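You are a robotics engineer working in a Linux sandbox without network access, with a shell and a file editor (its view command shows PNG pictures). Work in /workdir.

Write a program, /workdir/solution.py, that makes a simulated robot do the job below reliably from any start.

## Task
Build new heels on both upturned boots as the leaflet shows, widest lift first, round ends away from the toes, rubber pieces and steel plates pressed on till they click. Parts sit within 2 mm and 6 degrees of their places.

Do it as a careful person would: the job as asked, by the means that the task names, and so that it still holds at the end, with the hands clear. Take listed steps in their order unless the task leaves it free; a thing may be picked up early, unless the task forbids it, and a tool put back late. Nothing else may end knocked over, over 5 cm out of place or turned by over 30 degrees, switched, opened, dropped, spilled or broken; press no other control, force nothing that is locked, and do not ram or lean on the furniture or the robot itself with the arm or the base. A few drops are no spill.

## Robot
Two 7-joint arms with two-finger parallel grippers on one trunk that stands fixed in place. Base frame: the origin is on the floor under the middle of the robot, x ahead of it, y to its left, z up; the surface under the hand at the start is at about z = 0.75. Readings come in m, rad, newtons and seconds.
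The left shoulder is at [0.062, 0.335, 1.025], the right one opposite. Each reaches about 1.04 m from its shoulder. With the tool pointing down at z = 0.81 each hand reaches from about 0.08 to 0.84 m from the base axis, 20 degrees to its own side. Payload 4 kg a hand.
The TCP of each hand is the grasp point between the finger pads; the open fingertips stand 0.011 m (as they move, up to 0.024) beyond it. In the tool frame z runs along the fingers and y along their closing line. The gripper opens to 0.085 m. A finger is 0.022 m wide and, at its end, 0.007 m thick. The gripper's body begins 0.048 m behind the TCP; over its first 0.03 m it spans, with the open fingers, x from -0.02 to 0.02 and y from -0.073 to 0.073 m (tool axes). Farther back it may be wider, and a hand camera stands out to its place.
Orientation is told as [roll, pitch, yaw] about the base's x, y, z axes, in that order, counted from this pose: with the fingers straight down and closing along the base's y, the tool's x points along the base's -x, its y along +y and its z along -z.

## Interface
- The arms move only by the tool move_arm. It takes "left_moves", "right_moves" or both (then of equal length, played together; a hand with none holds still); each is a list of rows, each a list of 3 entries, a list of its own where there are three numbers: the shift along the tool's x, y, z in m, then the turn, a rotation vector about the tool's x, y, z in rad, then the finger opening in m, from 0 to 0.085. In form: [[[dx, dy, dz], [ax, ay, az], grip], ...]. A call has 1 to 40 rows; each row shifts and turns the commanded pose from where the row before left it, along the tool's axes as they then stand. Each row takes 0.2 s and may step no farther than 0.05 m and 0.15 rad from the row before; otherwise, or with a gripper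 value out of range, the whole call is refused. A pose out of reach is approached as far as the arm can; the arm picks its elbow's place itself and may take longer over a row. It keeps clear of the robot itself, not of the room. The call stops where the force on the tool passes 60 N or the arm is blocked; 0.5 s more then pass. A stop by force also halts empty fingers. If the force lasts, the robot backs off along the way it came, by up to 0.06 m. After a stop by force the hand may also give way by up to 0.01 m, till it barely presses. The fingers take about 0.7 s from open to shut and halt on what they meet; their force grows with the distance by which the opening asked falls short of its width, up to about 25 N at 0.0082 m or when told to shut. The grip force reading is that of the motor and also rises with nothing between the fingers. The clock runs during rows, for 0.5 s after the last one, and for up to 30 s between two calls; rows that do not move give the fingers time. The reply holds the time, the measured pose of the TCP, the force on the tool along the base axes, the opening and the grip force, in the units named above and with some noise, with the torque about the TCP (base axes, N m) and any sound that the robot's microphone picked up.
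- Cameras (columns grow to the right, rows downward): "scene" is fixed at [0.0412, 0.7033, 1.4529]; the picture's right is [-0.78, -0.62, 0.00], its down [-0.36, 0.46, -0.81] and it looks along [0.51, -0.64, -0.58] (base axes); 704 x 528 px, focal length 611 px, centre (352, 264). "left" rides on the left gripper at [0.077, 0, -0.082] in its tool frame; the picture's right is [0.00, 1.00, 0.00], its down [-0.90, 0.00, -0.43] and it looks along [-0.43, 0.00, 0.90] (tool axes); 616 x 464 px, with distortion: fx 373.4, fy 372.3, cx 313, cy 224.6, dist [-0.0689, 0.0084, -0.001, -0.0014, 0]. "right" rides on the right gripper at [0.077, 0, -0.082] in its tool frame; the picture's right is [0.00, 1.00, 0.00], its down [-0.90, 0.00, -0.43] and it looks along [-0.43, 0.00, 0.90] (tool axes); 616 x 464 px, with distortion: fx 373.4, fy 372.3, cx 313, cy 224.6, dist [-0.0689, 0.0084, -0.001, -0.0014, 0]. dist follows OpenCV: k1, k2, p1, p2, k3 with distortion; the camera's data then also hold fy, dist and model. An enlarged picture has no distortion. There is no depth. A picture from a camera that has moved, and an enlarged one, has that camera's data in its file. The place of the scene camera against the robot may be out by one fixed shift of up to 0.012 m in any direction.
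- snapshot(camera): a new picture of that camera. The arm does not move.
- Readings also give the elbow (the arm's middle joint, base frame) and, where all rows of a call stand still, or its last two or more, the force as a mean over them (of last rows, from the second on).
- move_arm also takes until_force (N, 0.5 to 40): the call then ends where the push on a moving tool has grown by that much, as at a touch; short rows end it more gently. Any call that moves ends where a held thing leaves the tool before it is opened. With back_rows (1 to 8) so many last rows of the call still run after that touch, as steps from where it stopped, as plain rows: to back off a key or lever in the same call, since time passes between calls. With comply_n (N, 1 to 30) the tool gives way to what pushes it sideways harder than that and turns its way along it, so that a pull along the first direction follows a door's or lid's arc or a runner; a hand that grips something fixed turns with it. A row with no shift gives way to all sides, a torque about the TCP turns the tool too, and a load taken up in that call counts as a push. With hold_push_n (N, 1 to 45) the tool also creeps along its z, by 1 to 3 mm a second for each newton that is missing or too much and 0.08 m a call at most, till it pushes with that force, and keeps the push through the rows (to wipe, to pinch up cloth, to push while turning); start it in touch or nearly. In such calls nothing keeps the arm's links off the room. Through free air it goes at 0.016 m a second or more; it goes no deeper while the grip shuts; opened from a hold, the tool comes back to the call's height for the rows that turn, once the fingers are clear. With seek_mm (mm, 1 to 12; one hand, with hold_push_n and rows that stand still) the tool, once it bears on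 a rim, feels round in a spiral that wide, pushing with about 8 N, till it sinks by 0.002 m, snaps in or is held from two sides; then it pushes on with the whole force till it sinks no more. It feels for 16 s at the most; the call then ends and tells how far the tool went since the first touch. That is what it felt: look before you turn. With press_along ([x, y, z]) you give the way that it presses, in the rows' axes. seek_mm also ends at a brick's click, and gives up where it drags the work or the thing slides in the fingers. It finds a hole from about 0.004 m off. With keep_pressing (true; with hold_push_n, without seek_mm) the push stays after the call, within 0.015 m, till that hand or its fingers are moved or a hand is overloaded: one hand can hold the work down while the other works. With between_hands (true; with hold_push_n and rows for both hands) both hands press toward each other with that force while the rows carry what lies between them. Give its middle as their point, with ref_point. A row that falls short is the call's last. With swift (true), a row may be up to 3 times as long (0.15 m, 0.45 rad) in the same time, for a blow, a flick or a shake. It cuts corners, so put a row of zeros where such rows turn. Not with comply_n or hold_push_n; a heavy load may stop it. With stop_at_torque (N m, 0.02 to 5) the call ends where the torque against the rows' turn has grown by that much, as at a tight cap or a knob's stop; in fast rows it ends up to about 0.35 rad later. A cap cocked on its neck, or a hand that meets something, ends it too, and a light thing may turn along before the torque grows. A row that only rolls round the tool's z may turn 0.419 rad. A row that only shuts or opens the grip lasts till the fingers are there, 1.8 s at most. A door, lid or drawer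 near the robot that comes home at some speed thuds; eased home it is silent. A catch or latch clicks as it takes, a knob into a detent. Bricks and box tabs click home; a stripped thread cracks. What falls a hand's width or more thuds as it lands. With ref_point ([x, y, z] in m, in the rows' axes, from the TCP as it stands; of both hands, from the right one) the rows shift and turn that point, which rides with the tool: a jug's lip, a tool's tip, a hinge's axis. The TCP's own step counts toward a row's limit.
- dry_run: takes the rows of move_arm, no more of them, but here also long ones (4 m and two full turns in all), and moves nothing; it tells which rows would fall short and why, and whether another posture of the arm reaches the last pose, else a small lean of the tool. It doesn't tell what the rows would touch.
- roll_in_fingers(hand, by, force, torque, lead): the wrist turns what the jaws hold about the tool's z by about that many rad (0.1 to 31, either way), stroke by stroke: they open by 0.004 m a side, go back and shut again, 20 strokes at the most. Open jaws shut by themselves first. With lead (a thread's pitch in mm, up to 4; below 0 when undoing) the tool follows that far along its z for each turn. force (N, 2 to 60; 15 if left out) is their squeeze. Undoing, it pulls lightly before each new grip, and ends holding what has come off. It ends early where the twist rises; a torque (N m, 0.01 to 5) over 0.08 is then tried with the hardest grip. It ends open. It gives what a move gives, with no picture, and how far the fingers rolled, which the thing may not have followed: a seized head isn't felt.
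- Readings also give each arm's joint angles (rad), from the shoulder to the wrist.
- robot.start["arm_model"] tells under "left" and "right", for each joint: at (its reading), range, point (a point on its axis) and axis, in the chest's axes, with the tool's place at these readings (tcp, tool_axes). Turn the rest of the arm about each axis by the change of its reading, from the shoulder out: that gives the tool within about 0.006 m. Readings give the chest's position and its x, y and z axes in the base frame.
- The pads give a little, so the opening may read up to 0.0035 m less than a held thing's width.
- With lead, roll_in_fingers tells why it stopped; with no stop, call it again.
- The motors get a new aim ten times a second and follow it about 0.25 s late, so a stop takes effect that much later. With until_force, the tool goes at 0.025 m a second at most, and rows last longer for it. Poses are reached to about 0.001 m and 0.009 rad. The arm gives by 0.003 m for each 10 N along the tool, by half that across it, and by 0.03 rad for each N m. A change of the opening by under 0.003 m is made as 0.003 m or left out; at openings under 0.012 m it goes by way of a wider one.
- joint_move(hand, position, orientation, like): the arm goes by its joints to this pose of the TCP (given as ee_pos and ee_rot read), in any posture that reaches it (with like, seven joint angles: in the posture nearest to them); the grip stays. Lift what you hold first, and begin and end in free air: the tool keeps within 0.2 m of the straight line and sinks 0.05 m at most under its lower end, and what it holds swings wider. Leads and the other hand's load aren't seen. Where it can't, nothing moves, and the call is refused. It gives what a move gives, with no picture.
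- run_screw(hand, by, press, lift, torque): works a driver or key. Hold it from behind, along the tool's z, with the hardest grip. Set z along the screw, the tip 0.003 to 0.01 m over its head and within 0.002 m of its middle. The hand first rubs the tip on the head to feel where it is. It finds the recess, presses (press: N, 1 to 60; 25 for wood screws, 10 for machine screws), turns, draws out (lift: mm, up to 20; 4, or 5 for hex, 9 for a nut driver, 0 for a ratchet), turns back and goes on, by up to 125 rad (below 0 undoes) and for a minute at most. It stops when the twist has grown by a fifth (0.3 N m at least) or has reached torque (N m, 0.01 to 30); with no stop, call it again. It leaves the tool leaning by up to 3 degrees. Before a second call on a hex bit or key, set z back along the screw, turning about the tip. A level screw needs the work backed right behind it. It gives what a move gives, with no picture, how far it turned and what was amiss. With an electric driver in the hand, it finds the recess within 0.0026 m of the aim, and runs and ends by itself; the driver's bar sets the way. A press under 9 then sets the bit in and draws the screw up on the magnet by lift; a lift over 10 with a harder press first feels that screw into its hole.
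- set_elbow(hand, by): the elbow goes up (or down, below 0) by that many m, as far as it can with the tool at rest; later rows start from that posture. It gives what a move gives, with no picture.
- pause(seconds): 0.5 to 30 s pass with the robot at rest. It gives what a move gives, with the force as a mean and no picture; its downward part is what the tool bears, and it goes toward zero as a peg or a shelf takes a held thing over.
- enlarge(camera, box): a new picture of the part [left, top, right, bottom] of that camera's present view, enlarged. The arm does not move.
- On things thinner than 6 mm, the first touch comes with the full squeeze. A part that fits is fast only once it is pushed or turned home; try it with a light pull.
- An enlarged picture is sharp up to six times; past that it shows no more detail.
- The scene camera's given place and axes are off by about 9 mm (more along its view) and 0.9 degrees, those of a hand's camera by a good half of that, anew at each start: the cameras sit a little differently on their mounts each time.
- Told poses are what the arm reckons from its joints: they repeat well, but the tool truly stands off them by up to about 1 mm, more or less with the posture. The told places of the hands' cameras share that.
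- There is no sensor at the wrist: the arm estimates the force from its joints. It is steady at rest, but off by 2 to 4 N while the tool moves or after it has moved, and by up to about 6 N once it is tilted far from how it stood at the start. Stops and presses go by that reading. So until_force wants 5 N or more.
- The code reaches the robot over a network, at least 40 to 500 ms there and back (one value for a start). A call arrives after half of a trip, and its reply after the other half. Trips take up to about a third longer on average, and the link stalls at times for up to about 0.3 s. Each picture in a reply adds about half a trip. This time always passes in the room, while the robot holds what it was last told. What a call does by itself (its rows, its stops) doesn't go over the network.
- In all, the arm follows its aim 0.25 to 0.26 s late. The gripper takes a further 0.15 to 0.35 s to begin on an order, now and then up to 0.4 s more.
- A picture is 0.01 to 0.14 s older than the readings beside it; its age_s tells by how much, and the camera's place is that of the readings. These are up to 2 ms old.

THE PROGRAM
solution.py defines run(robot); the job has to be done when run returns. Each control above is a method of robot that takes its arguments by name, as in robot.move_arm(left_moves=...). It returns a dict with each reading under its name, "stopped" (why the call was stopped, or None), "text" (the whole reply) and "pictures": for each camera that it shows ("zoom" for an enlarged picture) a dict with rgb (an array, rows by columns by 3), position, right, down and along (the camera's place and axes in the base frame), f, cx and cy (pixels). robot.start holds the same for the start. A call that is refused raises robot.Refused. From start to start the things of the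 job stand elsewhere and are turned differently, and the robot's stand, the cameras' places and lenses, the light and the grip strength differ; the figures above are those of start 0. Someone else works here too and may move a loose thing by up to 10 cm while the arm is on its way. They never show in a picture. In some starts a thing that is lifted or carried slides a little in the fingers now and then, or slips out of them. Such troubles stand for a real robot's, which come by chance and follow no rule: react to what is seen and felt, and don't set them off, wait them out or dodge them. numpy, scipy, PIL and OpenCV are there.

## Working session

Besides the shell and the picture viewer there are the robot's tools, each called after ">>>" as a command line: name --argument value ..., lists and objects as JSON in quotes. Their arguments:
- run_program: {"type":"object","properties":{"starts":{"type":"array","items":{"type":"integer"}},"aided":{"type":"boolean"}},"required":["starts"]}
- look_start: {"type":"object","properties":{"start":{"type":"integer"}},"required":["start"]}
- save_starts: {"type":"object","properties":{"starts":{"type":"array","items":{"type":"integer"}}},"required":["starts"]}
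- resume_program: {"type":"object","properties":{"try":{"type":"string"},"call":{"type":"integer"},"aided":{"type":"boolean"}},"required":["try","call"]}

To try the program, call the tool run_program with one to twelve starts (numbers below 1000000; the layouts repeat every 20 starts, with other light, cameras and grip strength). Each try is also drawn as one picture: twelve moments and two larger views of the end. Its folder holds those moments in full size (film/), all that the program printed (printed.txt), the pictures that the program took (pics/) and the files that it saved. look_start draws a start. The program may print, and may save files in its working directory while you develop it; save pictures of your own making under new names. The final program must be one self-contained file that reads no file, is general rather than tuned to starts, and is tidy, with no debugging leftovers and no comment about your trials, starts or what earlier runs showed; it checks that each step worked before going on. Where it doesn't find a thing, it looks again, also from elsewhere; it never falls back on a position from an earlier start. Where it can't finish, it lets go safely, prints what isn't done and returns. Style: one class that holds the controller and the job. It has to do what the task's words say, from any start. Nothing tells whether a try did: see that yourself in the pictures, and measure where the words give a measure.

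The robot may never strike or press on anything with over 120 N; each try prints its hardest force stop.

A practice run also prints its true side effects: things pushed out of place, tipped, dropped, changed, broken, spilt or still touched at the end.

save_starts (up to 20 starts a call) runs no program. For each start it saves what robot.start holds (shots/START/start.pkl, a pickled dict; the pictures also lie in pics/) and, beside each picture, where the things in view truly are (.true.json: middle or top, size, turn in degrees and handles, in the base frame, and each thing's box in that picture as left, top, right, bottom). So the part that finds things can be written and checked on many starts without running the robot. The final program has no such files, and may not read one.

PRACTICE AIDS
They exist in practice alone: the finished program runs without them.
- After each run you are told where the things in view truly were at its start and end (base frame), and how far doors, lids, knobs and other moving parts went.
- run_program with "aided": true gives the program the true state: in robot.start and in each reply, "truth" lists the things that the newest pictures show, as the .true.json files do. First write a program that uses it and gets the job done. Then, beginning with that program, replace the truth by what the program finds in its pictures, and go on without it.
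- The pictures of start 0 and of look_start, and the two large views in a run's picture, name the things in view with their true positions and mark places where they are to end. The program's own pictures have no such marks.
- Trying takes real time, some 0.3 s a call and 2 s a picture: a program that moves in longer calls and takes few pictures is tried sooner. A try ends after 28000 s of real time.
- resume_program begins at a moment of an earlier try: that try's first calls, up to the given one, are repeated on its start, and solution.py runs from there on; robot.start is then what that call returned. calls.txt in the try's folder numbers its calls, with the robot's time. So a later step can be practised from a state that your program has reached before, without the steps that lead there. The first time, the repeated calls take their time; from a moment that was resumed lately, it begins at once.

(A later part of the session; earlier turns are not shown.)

```bash
cd /workdir && ls && wc -l core.py devtail.py && cat core.py
```

```text
__pycache__
base.py
c0.npy
core.py
devtail.py
ld.py
lg.py
m0.py
m1.py
m2.py
m3.py
mk.sh
mont.py
pics
replay.py
rp.py
runs
shots
solution.py
start0
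t.py
t_survey.py
tr.py
v
  607 core.py
   29 devtail.py
  636 total
"""Builds new heels on two upturned boots: three lifts, a rubber piece and a steel plate on each.

Poses are 4 x 4 matrices in the base frame. Every layer of a heel has its origin on its top face, on the axis of
the rear peg, with x toward the toes and z up, so a layer's place is the seat's pose raised by the stack's height.
"""
from types import SimpleNamespace

import cv2
import numpy as np
from scipy.ndimage import map_coordinates
from scipy.optimize import least_squares
from scipy.spatial.transform import Rotation

SIDE = {"left": 1, "right": -1}
TOOL_DOWN = np.diag([-1.0, 1.0, -1.0, 1.0])
OPEN = 0.085
PEG_HEIGHT = 0.024
PIN_LENGTH = 0.005
PART_LEVEL = 0.019          # underside of a part on its block, over the bench
SEAT_LEVEL = 0.173          # top of a heel seat, over the bench
BENCH = 0.75


def frame(shift=(0, 0, 0), turn=(0, 0, 0)):
    """The pose with this position and this rotation vector."""
    pose = np.eye(4)
    pose[:3, :3] = Rotation.from_rotvec(turn).as_matrix()
    pose[:3, 3] = shift
    return pose


def apply(pose, points):
    return np.asarray(points) @ pose[:3, :3].T + pose[:3, 3]


def between(first, second):
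    """The second pose in the frame of the first."""
    return np.linalg.inv(first) @ second


def turn_of(pose):
    return Rotation.from_matrix(pose[:3, :3]).as_rotvec()


def yaw_of(pose):
    return np.arctan2(pose[1, 0], pose[0, 0])


def level(pose):
    return frame(pose[:3, 3], (0, 0, yaw_of(pose)))


def wrap(angle):
    return (angle + np.pi) % (2 * np.pi) - np.pi


def shape(name, radius, front, thick, holes, colour, spread):
    """A flat piece with a round rear and a straight front; colour is relative to the mat (see colour_features)."""
    centre = -0.00045
    half, sides = (np.pi / 2, 14) if front > 0 else (np.arccos((centre - front) / radius), 10)
    angles = np.linspace(-half, half, sides + 1)
    outline = np.c_[centre - radius * np.cos(angles), -radius * np.sin(angles)]
    if front > 0:
        outline = np.r_[outline, [[front, -radius], [front, radius]]]
    points, normals = [], []
    for a, b in zip(outline, np.roll(outline, -1, axis=0)):
        length = np.linalg.norm(b - a)
        count = int(round(length / 0.002))
        for share in (np.arange(count) + 0.5) / count:
            points.append(a + share * (b - a))
            normals.append(np.array([b[1] - a[1], a[0] - b[0]]) / length)
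    rim = len(points)
    for x, y, r in holes:
        for angle in np.arange(12) * np.pi / 6:
            out = np.array([np.cos(angle), np.sin(angle)])
            points.append((x, y) + r * out)
            normals.append(-out)
    flat = np.zeros(len(points))
    low, high = outline.min(axis=0), outline.max(axis=0)
    return SimpleNamespace(name=name, outline=outline, thick=thick, low=low, high=high, size=high - low,
                           middle=np.r_[(low + high) / 2, 0], points=np.c_[points, flat], normals=np.c_[normals, flat],
                           is_rim=np.arange(len(points)) < rim, colour=np.array(colour), spread=np.array(spread))


PEG_HOLES = [(0, 0, 0.003), (0.022, 0, 0.003)]
PIN_HOLES = [(-0.0145, 0.012, 0.002), (-0.0145, -0.012, 0.002)]
SEAT = shape("heel seat", 0.031, 0.034, 0.002, [], (-0.05, 0.41, -0.25), (0.3, 0.09, 0.11))
WIDE = shape("wide lift", 0.0295, 0.034, 0.006, PEG_HOLES, (-0.5, 0.58, -0.2), (0.35, 0.11, 0.11))
MEDIUM = shape("medium lift", 0.028, 0.034, 0.006, PEG_HOLES, (0.37, 0.26, -0.1), (0.3, 0.11, 0.16))
NARROW = shape("narrow lift", 0.0265, 0.034, 0.006, PEG_HOLES, (-0.19, 0.65, -0.56), (0.35, 0.16, 0.14))
RUBBER = shape("rubber piece", 0.026, 0.034, 0.008, PEG_HOLES + PIN_HOLES, (-1.05, 0.19, 0.1), (0.45, 0.12, 0.12))
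PLATE = shape("steel plate", 0.0238, -0.006, 0.0035, [], (0.2, 0.19, 0.11), (0.6, 0.09, 0.11))
LAYERS = [WIDE, MEDIUM, NARROW, RUBBER, PLATE]


class Trouble(Exception):
    """A step did not work."""


class Cobbler:
    def __init__(self, robot):
        self.robot = robot
        self.state = robot.start
        self.grip = {hand: OPEN for hand in SIDE}
        self.mount = {hand: between(self.tool(hand), self.camera_pose(robot.start["pictures"][hand])) for hand in SIDE}
        self.calibrated = set()
        self.mat = {}
        self.held = {}
        self.seat = {}
        self.place = {}
        self.done = {hand: 0 for hand in SIDE}

    # Moving

    def tool(self, hand):
        pose = frame(self.state[hand + "_ee_pos"])
        pose[:3, :3] = Rotation.from_euler("xyz", self.state[hand + "_ee_rot"]).as_matrix()
        return pose @ TOOL_DOWN

    def width(self, hand):
        return self.state[hand + "_width"]

    @staticmethod
    def tip(width):
        """How far the fingertips stand beyond the TCP at this opening: they swing on a link."""
        return 0.011 - 0.044 + np.sqrt(0.0575 ** 2 - (0.037 - (OPEN - width) / 2) ** 2)

    def send(self, hand, steps, **options):
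        """Runs rows, each given as a pose in the frame of the row before."""
        rows = [[step[:3, 3].tolist(), turn_of(step).tolist(), float(self.grip[hand])] for step in steps]
        for first in range(0, len(rows), 40):
            self.state = self.robot.move_arm(**{hand + "_moves": rows[first:first + 40]}, **options)
            if self.state["stopped"]:
                break
        return self.state["stopped"]

    def move(self, hand, *targets, step=0.04, rest=1, **options):
        """Goes through the poses on straight lines and tells why it was stopped, if it was."""
        pose, steps = self.tool(hand), []
        for target in targets:
            start = pose
            shift = target[:3, 3] - start[:3, 3]
            turn = turn_of(between(start, target))
            count = int(np.ceil(max(np.linalg.norm(shift) / step, np.linalg.norm(turn) / 0.14, 1e-3)))
            for share in np.arange(1, count + 1) / count:
                following = frame(shift * share) @ start @ frame(turn=turn * share)
                steps.append(between(pose, following))
                pose = following
        return self.send(hand, steps + [np.eye(4)] * rest, **options)

    def go(self, hand, *targets, **options):
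        """A move through free air that has to arrive."""
        stopped = self.move(hand, *targets, **options)
        if stopped:
            raise Trouble(f"the {hand} hand was stopped on its way: {stopped}")
        error = between(targets[-1], self.tool(hand))
        if np.linalg.norm(error[:3, 3]) > 0.02 or np.linalg.norm(turn_of(error)) > 0.08:
            raise Trouble(f"the {hand} hand did not reach its aim")

    def settle(self, hand, target, points, within, tries=6):
        """Corrects the pose until these points (tool frame) lie this near to where the target puts them."""
        for _ in range(tries):
            pose = self.tool(hand)
            error = apply(pose, points) - apply(target, points)
            if np.linalg.norm(error[:, :2], axis=1).max() < within and abs(error[:, 2].mean()) < 0.0006:
                return
            step = between(pose, target)
            self.send(hand, [frame(0.7 * step[:3, 3], 0.5 * turn_of(step)), np.eye(4)])

    def rise(self, hand, by):
        return self.move(hand, frame((0, 0, by)) @ self.tool(hand), step=0.025)

    def set_grip(self, hand, width):
        self.grip[hand] = float(np.clip(width, 0, OPEN))
        self.send(hand, [np.eye(4)])

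    def wrist_after(self, hand, pose, swing=None):
        """The last joint's angle once the tool has swung about the vertical to this pose, and that swing."""
        model = self.robot.start["arm_model"][hand]
        sense = -np.sign(np.dot(model["axis"][-1], model["tool_axes"][2]))
        if swing is None:
            swing = wrap(yaw_of(pose) - yaw_of(self.tool(hand)))
        angle = self.state[hand + "_joint angles"][-1]
        if abs(angle + sense * swing) > np.pi:
            swing -= np.sign(swing) * 2 * np.pi
        return angle + sense * swing, swing

    def travel(self, hand, target, over=None):
        """Goes to a pose: up to a safe height, across while turning the way that the wrist allows, then down."""
        start = self.tool(hand)
        height = max(start[2, 3], target[2, 3], self.safe_height(start, target) if over is None else over)
        up, above = (frame((0, 0, height - pose[2, 3])) @ pose for pose in (start, target))
        swing = self.wrist_after(hand, target)[1]
        way = [up]
        if abs(swing) > 2:
            for share in (1 / 3, 2 / 3):
                position = up[:3, 3] + share * (above[:3, 3] - up[:3, 3])
                way.append(frame(position, (0, 0, yaw_of(up @ TOOL_DOWN) + share * swing)) @ TOOL_DOWN)
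        self.go(hand, *way, above, target)

    def safe_height(self, start, target):
        """The height of the TCP at which a hand passes from one pose to the other."""
        way = np.linspace(start[:3, 3], target[:3, 3], 12)
        for seat in self.seat.values():
            local = apply(np.linalg.inv(seat), way)
            if np.any((abs(local[:, 1]) < 0.16) & (local[:, 0] > -0.15)):
                return seat[2, 3] + 0.075
        return BENCH + (0.11 if self.seat else 0.26)

    # Seeing

    @staticmethod
    def camera_pose(picture):
        pose = frame(picture["position"])
        pose[:3, :3] = Rotation.from_matrix(np.array([picture[k] for k in ("right", "down", "along")]).T).as_matrix()
        return pose

    def view(self, hand, picture):
        rgb = np.asarray(picture["rgb"], np.float32)
        view = SimpleNamespace(hand=hand, rgb=rgb, soft=cv2.GaussianBlur(rgb, (0, 0), 0.7), tool=self.tool(hand),
                               focal=np.array([picture["f"], picture.get("fy", picture["f"])]),
                               centre=np.array([picture["cx"], picture["cy"]]), dist=picture.get("dist", [0] * 5),
                               width=self.width(hand), held=self.held.get(hand))
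        if hand not in self.mat:
            pixels = rgb[::4, ::4].reshape(-1, 3)
            red, green, blue = pixels.T
            mat = pixels[(green > 1.08 * red) & (green < 1.45 * red) & (green > 0.97 * blue) & (green > 60)]
            if len(mat) > 0.05 * len(pixels):
                self.mat[hand] = np.median(mat, axis=0)
        return view

    def look(self, hand):
        before = self.tool(hand)
        self.state = self.robot.pause(seconds=0.5)
        picture = self.robot.snapshot(camera=hand)["pictures"][hand]
        self.note("   look", between(before, self.tool(hand)), between(self.tool(hand), self.camera_pose(picture)))
        return self.view(hand, picture)

    def viewpoint(self, hand, point, distance, yaw, tilt=0.0):
        """The tool pose whose camera looks at the point from this distance."""
        pose = frame(turn=(0, 0, yaw)) @ frame(turn=(0, tilt, 0)) @ TOOL_DOWN
        return frame(point - apply(pose @ self.mount[hand], (0, 0, distance))) @ pose

    def project(self, view, points, mount=None):
        camera = view.tool @ (self.mount[view.hand] if mount is None else mount)
        local = (points - camera[:3, 3]) @ camera[:3, :3]
        x, y = np.clip(local[:, :2] / np.maximum(local[:, 2:], 1e-3), -1.5, 1.5).T
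        k1, k2, p1, p2, k3 = view.dist
        r2 = x * x + y * y
        gain = 1 + r2 * (k1 + r2 * (k2 + r2 * k3))
        return view.centre + view.focal * np.c_[x * gain + 2 * p1 * x * y + p2 * (r2 + 2 * x * x),
                                                y * gain + 2 * p2 * x * y + p1 * (r2 + 2 * y * y)]

    def visible(self, view, points, in_hand=False):
        """Which points lie in the picture and are not behind the fingers or what these hold."""
        pixels = self.project(view, points)
        seen = np.all((pixels > 4) & (pixels < np.array(view.rgb.shape[1::-1]) - 5), axis=1)
        if in_hand:
            return seen
        half, tip = view.width / 2, self.tip(view.width)
        margin = 0.001 if view.hand in self.calibrated else 0.006
        finger = [((-0.011, half, tip - 0.04), (0.011, half + 0.008, tip)),
                  ((-0.008, half, tip - 0.04), (0.008, half + 0.015, tip - 0.005)),
                  ((-0.02, half, tip - 0.08), (0.02, half + 0.04, tip - 0.036))]
        boxes = [(view.tool, np.array(box) * (1, side, 1)) for box in finger for side in (1, -1)]
        if view.held:
            piece, pose = view.held
            boxes.append((view.tool @ pose, np.array([[*piece.low, -piece.thick], [*piece.high, 0]])))
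        eye = (view.tool @ self.mount[view.hand])[:3, 3]
        for pose, box in boxes:
            inverse = np.linalg.inv(pose)
            origin = apply(inverse, eye)
            rays = apply(inverse, points) - origin + 1e-9
            near, far = (box.min(axis=0) - margin - origin) / rays, (box.max(axis=0) + margin - origin) / rays
            seen &= np.minimum(near, far).max(axis=1) > np.minimum(np.maximum(near, far).min(axis=1), 1)
        return seen

    def colour_features(self, hand, rgb):
        """Brightness, redness and blueness as logarithms, relative to the mat as this camera shows it."""
        logs = np.log((rgb + 2) / self.mat.get(hand, np.array([122.0, 143.0, 130.0])))
        return np.stack([logs.mean(axis=-1), logs[..., 0] - logs[..., 1], logs[..., 2] - logs[..., 1]], axis=-1)

    def likeness(self, hand, piece, rgb):
        distance = (((self.colour_features(hand, rgb) - piece.colour) / piece.spread) ** 2).sum(axis=-1)
        return np.exp(-0.25 * distance)

    def candidates(self, view, piece, around, reach, swing, count, in_hand=False):
        """Slides the piece's outline over the picture, flattened onto the plane of a pose; gives the best poses."""
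        pitch = 0.0007 if reach < 0.02 else 0.001 if reach < 0.05 else 0.002
        border = int(np.linalg.norm(piece.size) / 2 / pitch) + 4
        half = int(reach / pitch) + border
        plane = around @ frame(piece.middle)
        ticks = np.arange(-half, half + 1) * pitch
        grid = apply(plane, np.stack([*np.meshgrid(ticks, ticks), np.zeros((len(ticks),) * 2)], axis=-1).reshape(-1, 3))
        pixels = self.project(view, grid).reshape(len(ticks), -1, 2).astype(np.float32)
        flat = cv2.remap(view.soft, pixels, None, cv2.INTER_LINEAR, borderMode=cv2.BORDER_REPLICATE)
        coarse = grid.reshape(len(ticks), -1, 3)[::3, ::3]
        seen = self.visible(view, coarse.reshape(-1, 3), in_hand).reshape(coarse.shape[:2])
        seen = seen.repeat(3, axis=0).repeat(3, axis=1)[:len(ticks), :len(ticks)]
        dy, dx = np.gradient(np.log(flat + 15), axis=(0, 1))
        strength = (dx * dx + dy * dy).sum(axis=2) + 0.1 ** 2
        edges = np.dstack([(dx * dx - dy * dy).sum(axis=2) / strength, 2 * (dx * dy).sum(axis=2) / strength])
        field = np.dstack([cv2.GaussianBlur(edges, (0, 0), 0.7), self.likeness(view.hand, piece, flat) - 0.3])
< truncated lines 332-368 >
...view, apply(pose, points))
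        along = self.project(view, apply(pose, points + 1e-4 * np.cross((0, 0, 1), normals))) - pixels
        along /= np.linalg.norm(along, axis=1, keepdims=True)
        across = along[:, ::-1] * (-1, 1)
        span = max(reach * scale, 1.5)
        offsets = np.arange(-np.ceil(span) - 1.5, np.ceil(span) + 1.6, 0.5)
        sideways = np.array([-1.0, 0.0, 1.0])[:, None] * np.where(piece.is_rim[index], 1.5, 0.7)
        samples = (pixels + sideways[..., None] * along)[:, :, None] + offsets[:, None] * across[:, None]
        profile = np.stack([map_coordinates(view.soft[..., k], [samples[..., 1], samples[..., 0]], order=1,
                                            mode="nearest").mean(axis=0) for k in range(3)], axis=-1)
        slope = np.linalg.norm(profile[:, 4:] - profile[:, :-4], axis=-1)
        before, middle, after = slope[:, :-2], slope[:, 1:-1], slope[:, 2:]
        score = (middle >= before) * (middle > after) * (middle > 5) * middle / (middle + 20)
        score *= np.exp(-0.5 * (offsets[3:-3] / span) ** 2)
        pick = np.arange(len(index)), score.argmax(axis=1)
        bend = np.minimum(before[pick] - 2 * middle[pick] + after[pick], -1e-6)
        offset = offsets[3:-3][pick[1]] + 0.25 * np.clip((before[pick] - after[pick]) / bend, -1, 1)
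        return SimpleNamespace(view=view, points=points, index=index, across=across, scale=scale,
                               pixels=pixels + offset[:, None] * across, offset=offset,
                               weight=(score[pick] > 0) * middle[pick] / (middle[pick] + 20))

    def misfit(self, match, pose, mount=None):
        return ((self.project(match.view, apply(pose, match.points), mount) - match.pixels) * match.across).sum(axis=1)

    def fit(self, views, piece, guess, lean=0.005, height=0.01, reach=0.002, in_hand=False):
        """Refines a pose on the edges in the views; lean and height tell how far these may differ from the guess."""
        prior = 1 / np.array([0.05, 0.05, height, *np.broadcast_to(lean, 2), 1, 0.3])
        change = np.zeros(7)

        def pose_of(values):
            return guess @ frame(piece.middle + values[:3], values[3:6]) @ frame(-piece.middle)

        def errors(values):
            return np.concatenate([self.misfit(match, pose_of(values)) + values[6] for match in matches])

        for span in np.geomspace(reach, 0.0005, 4):
            matches = [m for m in (self.match_edges(v, piece, pose_of(change), span, in_hand) for v in views) if m]
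            if not matches:
                return None
            weight = np.concatenate([match.weight for match in matches])
            soft = np.concatenate([np.full(len(m.weight), max(0.4 * span * m.scale, 0.4)) for m in matches])
            for _ in range(4):
                error = errors(change)
                jacobian = np.array([(errors(change + 1e-6 * axis) - error) / 1e-6 for axis in np.eye(7)]).T
                weighted = jacobian.T * (weight / (1 + (error / soft) ** 2) ** 2)
                change -= np.linalg.solve(weighted @ jacobian + np.diag(prior ** 2), weighted @ error + prior ** 2 * change)
        pose = pose_of(change)
        seen, hit = np.zeros((2, len(matches), len(piece.points)), bool)
        for k, match in enumerate(matches):
            close = abs(self.misfit(match, pose) + change[6]) < max(0.0003 * match.scale, 0.7)
            match.weight = match.weight * close
            seen[k, match.index] = True
            hit[k, match.index[match.weight > 0]] = True
        face = apply(pose, piece.middle + np.r_[0.7 * (piece.points - piece.middle)[piece.is_rim]])
        pixels = self.project(matches[0].view, face[self.visible(matches[0].view, face, in_hand)]).astype(int)
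        colour = np.median(matches[0].view.soft[pixels[:, 1], pixels[:, 0]], axis=0) if len(pixels) else np.zeros(3)
        return SimpleNamespace(piece=piece, pose=pose, matches=matches, seen=seen.any(axis=0).mean(),
                               quality=hit.sum() / seen.sum(), likeness=self.likeness(views[0].hand, piece, colour))

    def find(self, view, piece, around, radius, swing=np.pi, count=1, in_hand=False, **freedom):
        """All sound fits of the piece near a pose, the best first."""
        guesses = self.candidates(view, piece, around, radius, swing, count + 1, in_hand)
        fits = [self.fit([view], piece, guess, in_hand=in_hand, **freedom) for guess in guesses]
        sound = [f for f in fits if f and f.seen > 0.6 and f.quality > 0.75 and f.likeness > 0.25]
        return sorted(sound, key=lambda f: -f.quality * f.seen)[:count]

    # Finding the work

    def resting(self, piece, x, y):
        """The level pose, with its middle at x and y, at the height where the piece is first looked for."""
        z = BENCH + (SEAT_LEVEL if piece is SEAT else PART_LEVEL + piece.thick)
        return frame((x, y, z)) @ frame(-piece.middle)

    def survey(self):
        """Finds both heel seats and two of each part, and gives each hand those on its side."""
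        found = {piece.name: [] for piece in [SEAT] + LAYERS}

        def note(view):
            camera = view.tool @ self.mount[view.hand]
            for piece in [SEAT] + LAYERS:
                known = found[piece.name]
                if len(known) >= 2:
                    continue
                drop = camera[2, 3] - self.resting(piece, 0, 0)[2, 3]
                x, y, _ = camera[:3, 3] - camera[:3, 2] * drop / camera[2, 2]
                for fit in self.find(view, piece, self.resting(piece, x, y), 0.8 * drop, count=2, height=0.008):
                    if all(np.linalg.norm(apply(fit.pose, piece.middle) - apply(pose, piece.middle)) > 0.045 for pose in known):
                        known.append(level(fit.pose))
            return all(len(known) >= 2 for known in found.values())

        complete = [note(self.view(hand, self.robot.start["pictures"][hand])) for hand in SIDE][-1]
        for x, y in [(0.45, 0.2), (0.55, 0.2), (0.35, 0.2), (0.45, 0.35), (0.55, 0.35), (0.35, 0.35)]:
            for hand, side in SIDE.items():
                if not complete:
                    self.travel(hand, frame((x, side * y, BENCH + 0.4)) @ TOOL_DOWN)
                    complete = note(self.look(hand))
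        for piece in [SEAT] + LAYERS:
            if len(found[piece.name]) < 2:
                raise Trouble(f"only {len(found[piece.name])} {piece.name} found")
            poses = sorted(found[piece.name][:2], key=lambda pose: -pose[1, 3])
            for hand, pose in zip(SIDE, poses):
                self.place[hand, piece.name] = pose
        self.seat = {hand: self.place.pop((hand, SEAT.name)) for hand in SIDE}

    def calibrate(self, hand):
        """Finds how the camera really sits on the hand, from views of the lying parts from several sides."""
        pieces = LAYERS[:4]
        middle = np.mean([apply(self.place[hand, p.name], p.middle) for p in pieces], axis=0)
        sightings = []
        for yaw, tilt, distance in [(0, 0.4, 0.31), (0.25, -0.2, 0.34), (0.5, 0.2, 0.31), (1, -0.2, 0.34), (1, 0.35, 0.31)]:
            self.travel(hand, self.viewpoint(hand, middle, distance, SIDE[hand] * yaw * np.pi, tilt))
            view = self.look(hand)
            for k, piece in enumerate(pieces):
                for fit in self.find(view, piece, self.place[hand, piece.name], 0.035, 0.35, lean=0.02):
                    sightings.append((k, fit.matches[0]))

        def unpack(values):
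            mount = self.mount[hand] @ frame(values[:3], values[3:6])
            return mount, [self.place[hand, p.name] @ frame(v[:3], (0, 0, v[3]))
                           for p, v in zip(pieces, values[6:].reshape(-1, 4))]

        def errors(values, chosen):
            mount, poses = unpack(values)
            return [self.misfit(match, poses[k], mount) * np.sqrt(match.weight) for k, match in chosen]

        values = np.zeros(6 + 4 * len(pieces))
        while True:
            if len({id(match.view) for _, match in sightings}) < 5 or len(sightings) < 9:
                raise Trouble(f"the {hand} camera could not be calibrated")
            values = least_squares(lambda v: np.concatenate(errors(v, sightings) + [10 * v]), values,
                                   loss="soft_l1", f_scale=0.5, x_scale=0.001).x
            spread = [np.sqrt(np.mean(error ** 2)) for error in errors(values, sightings)]
            if max(spread) < 0.7:
                break
            sightings.pop(int(np.argmax(spread)))
        self.note("calibrated", hand, values[:6] * 1000, len(sightings), spread)
        self.mount[hand], poses = unpack(values)
        self.calibrated.add(hand)
        for piece, pose in zip(pieces, poses):
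            self.place[hand, piece.name] = pose

    def measure_seat(self, hand):
        """Measures the heel seat from straight above and at a slant."""
        seat, views = self.seat[hand], []
        for tilt, distance in [(0.43, 0.2), (0, 0.19)]:
            self.travel(hand, self.viewpoint(hand, apply(seat, SEAT.middle), distance, yaw_of(seat) + np.pi, tilt))
            views.append(self.look(hand))
            fits = self.find(views[-1], SEAT, seat, 0.04, 0.35, lean=0.02)
            if not fits:
                raise Trouble(f"the {hand} heel seat is not in sight")
            seat = fits[0].pose
            self.note("seat view", hand, fits[0])
        self.seat[hand] = level(seat)

    def note(self, *things):
        pass

    # Building

    def goal(self, hand, piece):
        stack = LAYERS[:[p.name for p in LAYERS].index(piece.name) + 1]
        return self.seat[hand] @ frame((0, 0, sum(layer.thick for layer in stack)))

    def grasp(self, hand, piece, pose):
        """The tool pose that takes the piece by its edges, the fingertips just short of its underside."""
        if piece is PLATE:
            point, yaws, width = piece.middle, (np.pi / 2, -np.pi / 2), piece.size[0]
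        else:
            point, yaws, width = np.array([0.011, 0, 0]), (0, np.pi), piece.size[1]
        point = point + (0, 0, self.tip(width) - piece.thick - (0.004 if piece.thick == 0.006 else -0.0005))
        options = [pose @ frame(point, (0, 0, yaw)) @ TOOL_DOWN for yaw in yaws]
        return min(options, key=lambda option: abs(self.wrist_after(hand, option)[0] + 0.5)), width

    def pick(self, hand, piece):
        pose = self.place[hand, piece.name]
        target, width = self.grasp(hand, piece, pose)
        self.grip[hand] = width + 0.02
        self.travel(hand, frame((0, 0, 0.06)) @ target)
        fit = self.find(self.look(hand), piece, pose, 0.03, 0.35)[0]
        self.note("above", hand, fit)
        pose = level(fit.pose)
        target, width = self.grasp(hand, piece, pose)
        self.go(hand, frame((0, 0, 0.02)) @ target, target, step=0.02)
        self.settle(hand, target, [(0, 0, 0.02)], 0.001)
        fit = self.find(self.look(hand), piece, pose, 0.01, 0.1)[0]
        self.note("before grip", hand, fit)
        self.set_grip(hand, 0)
        self.note("gripped", self.width(hand), self.state[hand + "_grasp_force"])
        self.held[hand] = piece, between(self.tool(hand), level(fit.pose))
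        self.note("expected", between(frame() @ TOOL_DOWN, self.held[hand][1]))
        self.rise(hand, 0.03)
        self.check_held(hand, self.look(hand))

    def check_held(self, hand, view):
        piece, pose = self.held[hand]
        pivot = frame(apply(pose, piece.middle))
        best = None
        for tilt in (0, 0.15, -0.15, 0.3, -0.3, 0.5, -0.5):
            around = view.tool @ pivot @ frame(turn=(0, tilt, 0)) @ np.linalg.inv(pivot) @ pose
            for fit in self.find(view, piece, around, 0.012, 0.1, in_hand=True, lean=(0.2, 0.03) if piece is PLATE else (0.05, 0.2), reach=0.003):
                if best is None or fit.quality > best.quality:
                    best = fit
            if best and best.quality > 0.9:
                break
        fit = best
        self.held[hand] = piece, between(view.tool, fit.pose)
        self.note("held", hand, fit, between(TOOL_DOWN, self.held[hand][1]))

    def put_on(self, hand, piece):
        goal = self.goal(hand, piece)
        clear = PIN_LENGTH if piece is PLATE else self.seat[hand][2, 3] + PEG_HEIGHT + piece.thick - goal[2, 3]

        def carrying(height):
            return frame((0, 0, height)) @ goal @ np.linalg.inv(self.held[hand][1])

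        self.travel(hand, carrying(clear + 0.03) @ frame((-0.05, 0, 0)))
        view = self.look(hand)
        self.check_held(hand, view)
        below = ([SEAT] + LAYERS)[self.done[hand]]
        for fit in self.find(view, below, goal @ frame((0, 0, -piece.thick)), 0.01, 0.1, height=0.001):
            self.note("below", hand, fit, between(self.seat[hand], fit.pose))
            if below is SEAT:
                self.seat[hand] = level(fit.pose)
                goal = self.goal(hand, piece)
        self.go(hand, carrying(clear + 0.02), carrying(clear + 0.004), step=0.02)
        self.check_held(hand, self.look(hand))
        holes = [(x, y, -piece.thick) for x, y, _ in (PIN_HOLES if piece is PLATE else PEG_HOLES)]
        self.settle(hand, carrying(clear + 0.003), apply(self.held[hand][1], holes), 0.0005)
        self.note("aimed", between(goal, self.tool(hand) @ self.held[hand][1]))
        self.move(hand, carrying(-0.006), step=0.002, rest=0, until_force=10)
        self.note("lowered", between(goal, self.tool(hand) @ self.held[hand][1]), self.state[hand + "_contact_force"], self.state["stopped"])
        if piece in (RUBBER, PLATE):
            for _ in range(14):
                self.send(hand, [frame((0, 0, 0.001)), np.eye(4), np.eye(4)])
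                self.note("push", between(goal, self.tool(hand) @ self.held[hand][1]), self.state[hand + "_contact_force"], self.width(hand))
                if "click" in self.state["text"]:
                    self.note(self.state["text"].splitlines()[-4:], list(self.state))
                    break
            self.send(hand, [frame((0, 0, -0.0003 * self.state[hand + "_contact_force"][2]))])
        self.look(hand)
        self.set_grip(hand, self.width(hand) + 0.012)
        del self.held[hand]
        self.rise(hand, 0.05)
        for fit in self.find(self.look(hand), piece, goal, 0.01, 0.1):
            self.note("result", hand, fit, between(goal, fit.pose))

    def park(self, hand):
        x, y, z = apply(self.seat[hand], (-0.08, SIDE[hand] * 0.25, 0.12))
        self.travel(hand, frame((x, y, z), (0, 0, yaw_of(self.tool(hand) @ TOOL_DOWN))) @ TOOL_DOWN)

    def run(self):
        self.survey()
        for hand in SIDE:
            self.park(hand)
        for hand in SIDE:
            self.calibrate(hand)
            self.measure_seat(hand)
            self.park(hand)
        for piece in LAYERS:
            for hand in SIDE:
                self.pick(hand, piece)
                self.put_on(hand, piece)
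                self.done[hand] += 1
                self.park(hand)


def run(robot):
    Cobbler(robot).run()
```

```bash
cd /workdir && cat devtail.py mk.sh lg.py rp.py replay.py t_survey.py tr.py; ls runs runs/009_start0
```

```text
import pickle as _pk
def _fmt(t):
    if isinstance(t, SimpleNamespace) and hasattr(t, 'quality'):
        return '%s q%.2f s%.2f c%.2f %s' % (t.piece.name, t.quality, t.seen, t.likeness, _fmt(t.pose))
    if isinstance(t, np.ndarray) and t.shape == (4, 4):
        return '<%.1f %.1f %.1f | %.1f %.1f %.1f>' % (*(t[:3, 3] * 1000), *np.degrees(Rotation.from_matrix(t[:3, :3]).as_euler('xyz')))
    if isinstance(t, (np.ndarray, list)) and len(t) and not isinstance(t[0], str):
        return '[' + ' '.join('%.2f' % x for x in np.ravel(t)) + ']'
    if isinstance(t, float): return '%.4f' % t
    return str(t)[:300]
class _Log:
    def __init__(s, robot):
        s._r = robot; s.start = robot.start; s.Refused = robot.Refused; s.n = 0
        s.f = open('log.pkl', 'wb'); _pk.dump(('start', {}, dict(robot.start)), s.f)
    def __getattr__(s, k):
        def call(**a):
            r = getattr(s._r, k)(**a); s.n += 1
            _pk.dump((k, a, dict(r)), s.f); s.f.flush()
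            return r
        return call
class Dev(Cobbler):
    def note(self, *things):
        print('#%d' % self.robot.n, *[_fmt(t) for t in things], file=_out, flush=True)
def run(robot):
    global _out
    _out = open('notes.txt', 'w')
    Dev(_Log(robot)).run()
#!/bin/bash
cd /workdir; cat core.py devtail.py $1 > solution.py; python3 -m py_compile solution.py
import pickle,glob,cv2,numpy as np,sys
from mont import mont
def load(run):
    d=glob.glob(f'runs/{int(run):03d}_*')[0]; f=open(d+'/log.pkl','rb'); L=[]
    while True:
        try: L.append(pickle.load(f))
        except Exception: return L
def pics(L): return [(i,list(r['pictures'].values())[0]) for i,(k,a,r) in enumerate(L) if k in('snapshot','enlarge')]
if __name__=='__main__':
    L=load(sys.argv[1]); P=pics(L)
    if sys.argv[2].startswith('-'): P=P[int(sys.argv[2]):]
    elif ':' in sys.argv[2]: a,b=map(int,sys.argv[2].split(':')); P=[p for p in P if a<=p[0]<=b]
    else: P=[p for p in P if str(p[0]) in sys.argv[2].split(',')]
    sc=float(sys.argv[3]) if len(sys.argv)>3 else .75
    ims=[]
    for i,p in P:
        im=cv2.resize(cv2.cvtColor(p['rgb'],cv2.COLOR_RGB2BGR),None,fx=sc,fy=sc,interpolation=cv2.INTER_AREA if sc<1 else cv2.INTER_CUBIC); cv2.putText(im,str(i),(5,20),0,.6,(0,255,255),2); ims.append(im)
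    cv2.imwrite('v/a.jpg',mont(ims,min(len(ims),max(1,int(1900/616/sc)))))
import sys,pickle
from lg import load
exec(open('solution.py').read())
class End(Exception): pass
class Replay:
    Refused=RuntimeError
    def __init__(s,L,stop=None): s.L=L; s.start=L[0][2]; s.n=0; s.stop=stop or len(L)-1
    def __getattr__(s,k):
        def call(**a):
            if s.n>=s.stop: raise End()
            s.n+=1
            if s.L[s.n][0]!=k: print('DIVERGED at',s.n,k,s.L[s.n][0]); raise End()
            return s.L[s.n][2]
        return call
def at(L,c,i,hand=None):
    """view of logged snapshot i"""
    j=i
    while 'left_ee_pos' not in L[j][2]: j-=1
    c.state=L[j][2]; hand=L[i][1]['camera']
    return c.view(hand,list(L[i][2]['pictures'].values())[0])
def setup(run):
    """a controller with the run's calibration"""
    import glob,re
    L=load(run); c=Dev(Replay(L))
    for h in SIDE: c.view(h,L[0][2]['pictures'][h])
    for l in open(glob.glob(f'runs/{int(run):03d}_*')[0]+'/notes.txt'):
        m=re.match(r'#\d+ calibrated (\w+) \[(.*?)\]',l)
        if m:
            v=np.array(m[2].split(),float)/1000; c.mount[m[1]]=c.mount[m[1]]@frame(v[:3],v[3:6]); c.calibrated.add(m[1])
    return L,c
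def draw(c,view,piece,pose,sc=2,col=(0,0,255),im=None):
    if im is None: im=cv2.resize(cv2.cvtColor(view.rgb.astype(np.uint8),cv2.COLOR_RGB2BGR),None,fx=sc,fy=sc,interpolation=cv2.INTER_CUBIC)
    for u in c.project(view,apply(pose,piece.points)): cv2.circle(im,tuple(np.round((u+.5)*sc-.5).astype(int).tolist()),1,col,-1)
    return im
_out=sys.stdout
exec(open('rp.py').read())
try: Dev(Replay(load(sys.argv[1]))).run()
except End: print('end of log')
import pickle,time,sys
exec(open('solution.py').read())
from tr import truth
class Stop(Exception): pass
for s in range(int(sys.argv[1]),int(sys.argv[2])):
    d=pickle.load(open(f'shots/{s}/start.pkl','rb')); T=truth(s)
    c=Cobbler(SimpleNamespace(start=d)); t0=time.time(); o=[]
    for hand in SIDE:
        view=c.view(hand,d['pictures'][hand]); camera=view.tool@c.mount[hand]
        for piece in [SEAT]+LAYERS:
            drop = camera[2, 3] - c.resting(piece, 0, 0)[2, 3]
            x, y, _ = camera[:3, 3] - camera[:3, 2] * drop / camera[2, 2]
            for f in c.find(view, piece, c.resting(piece, x, y), 0.8 * drop, count=2, height=0.008):
                m=apply(f.pose,piece.middle)
                if piece is SEAT:
                    st=np.array([t for t in T if t['name']=='boot last stand'][0]['centre']); P=[st+[-.095,k*.0615,.07] for k in(1,-1)]
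                else: P=[np.array(t['centre']) for t in T if t['name'][:4]==piece.name[:4]]
                e=[np.linalg.norm(m-p) for p in P]; k=np.argmin(e)
                o.append('%s%s:%d/%.0f/%d'%(piece.name[0],'LR'[int(P[k][1]<max(p[1] for p in P))],e[k]*1000,np.degrees(yaw_of(f.pose)),f.quality*100))
        o.append('|')
    print(s,'%.0fs'%(time.time()-t0),' '.join(o))
import json,pickle,numpy as np
def truth(s):
    seen={}
    for c in ['scene','left','right']:
        for t in json.load(open(f'shots/{s}/pics/000_{c}.true.json'))['things']:
            seen[(t['name'],tuple(t['centre']))]=t
    return list(seen.values())
if __name__=='__main__':
  for s in range(20):
    T=truth(s); d=pickle.load(open(f'shots/{s}/start.pkl','rb'))
    st=[t for t in T if t['name']=='boot last stand']
    st=st[0] if st else {'centre':[0,0,0],'yaw':-90}
    b=st
    print(s,'stand',st['centre'],st['yaw'],'L',d['left_ee_pos'],'R',d['right_ee_pos'],d['chest position'][2], d['pictures']['left']['f'])
    a=np.radians(b['yaw']+90);R=np.array([[np.cos(a),np.sin(a)],[-np.sin(a),np.cos(a)]])
    print('    ',' '.join('%s%s%d'%(t['name'][:3],(R@(np.array(t['centre'][:2])-b['centre'][:2])*1000).round().astype(int).tolist(),round(t.get('yaw',0)-b['yaw'])) for t in sorted(T,key=lambda t:(t['name'],t['centre'][1])) if 'heel ' in t['name'] or 'rubber' in t['name']).replace(', ',','))
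runs:
002_start1
003_start0
004_start0
005_start0
006_start0
007_start0
008_start0
009_start0

runs/009_start0:
calls.txt
film
film.png
log.pkl
notes.txt
pics
printed.txt
solution.py
```

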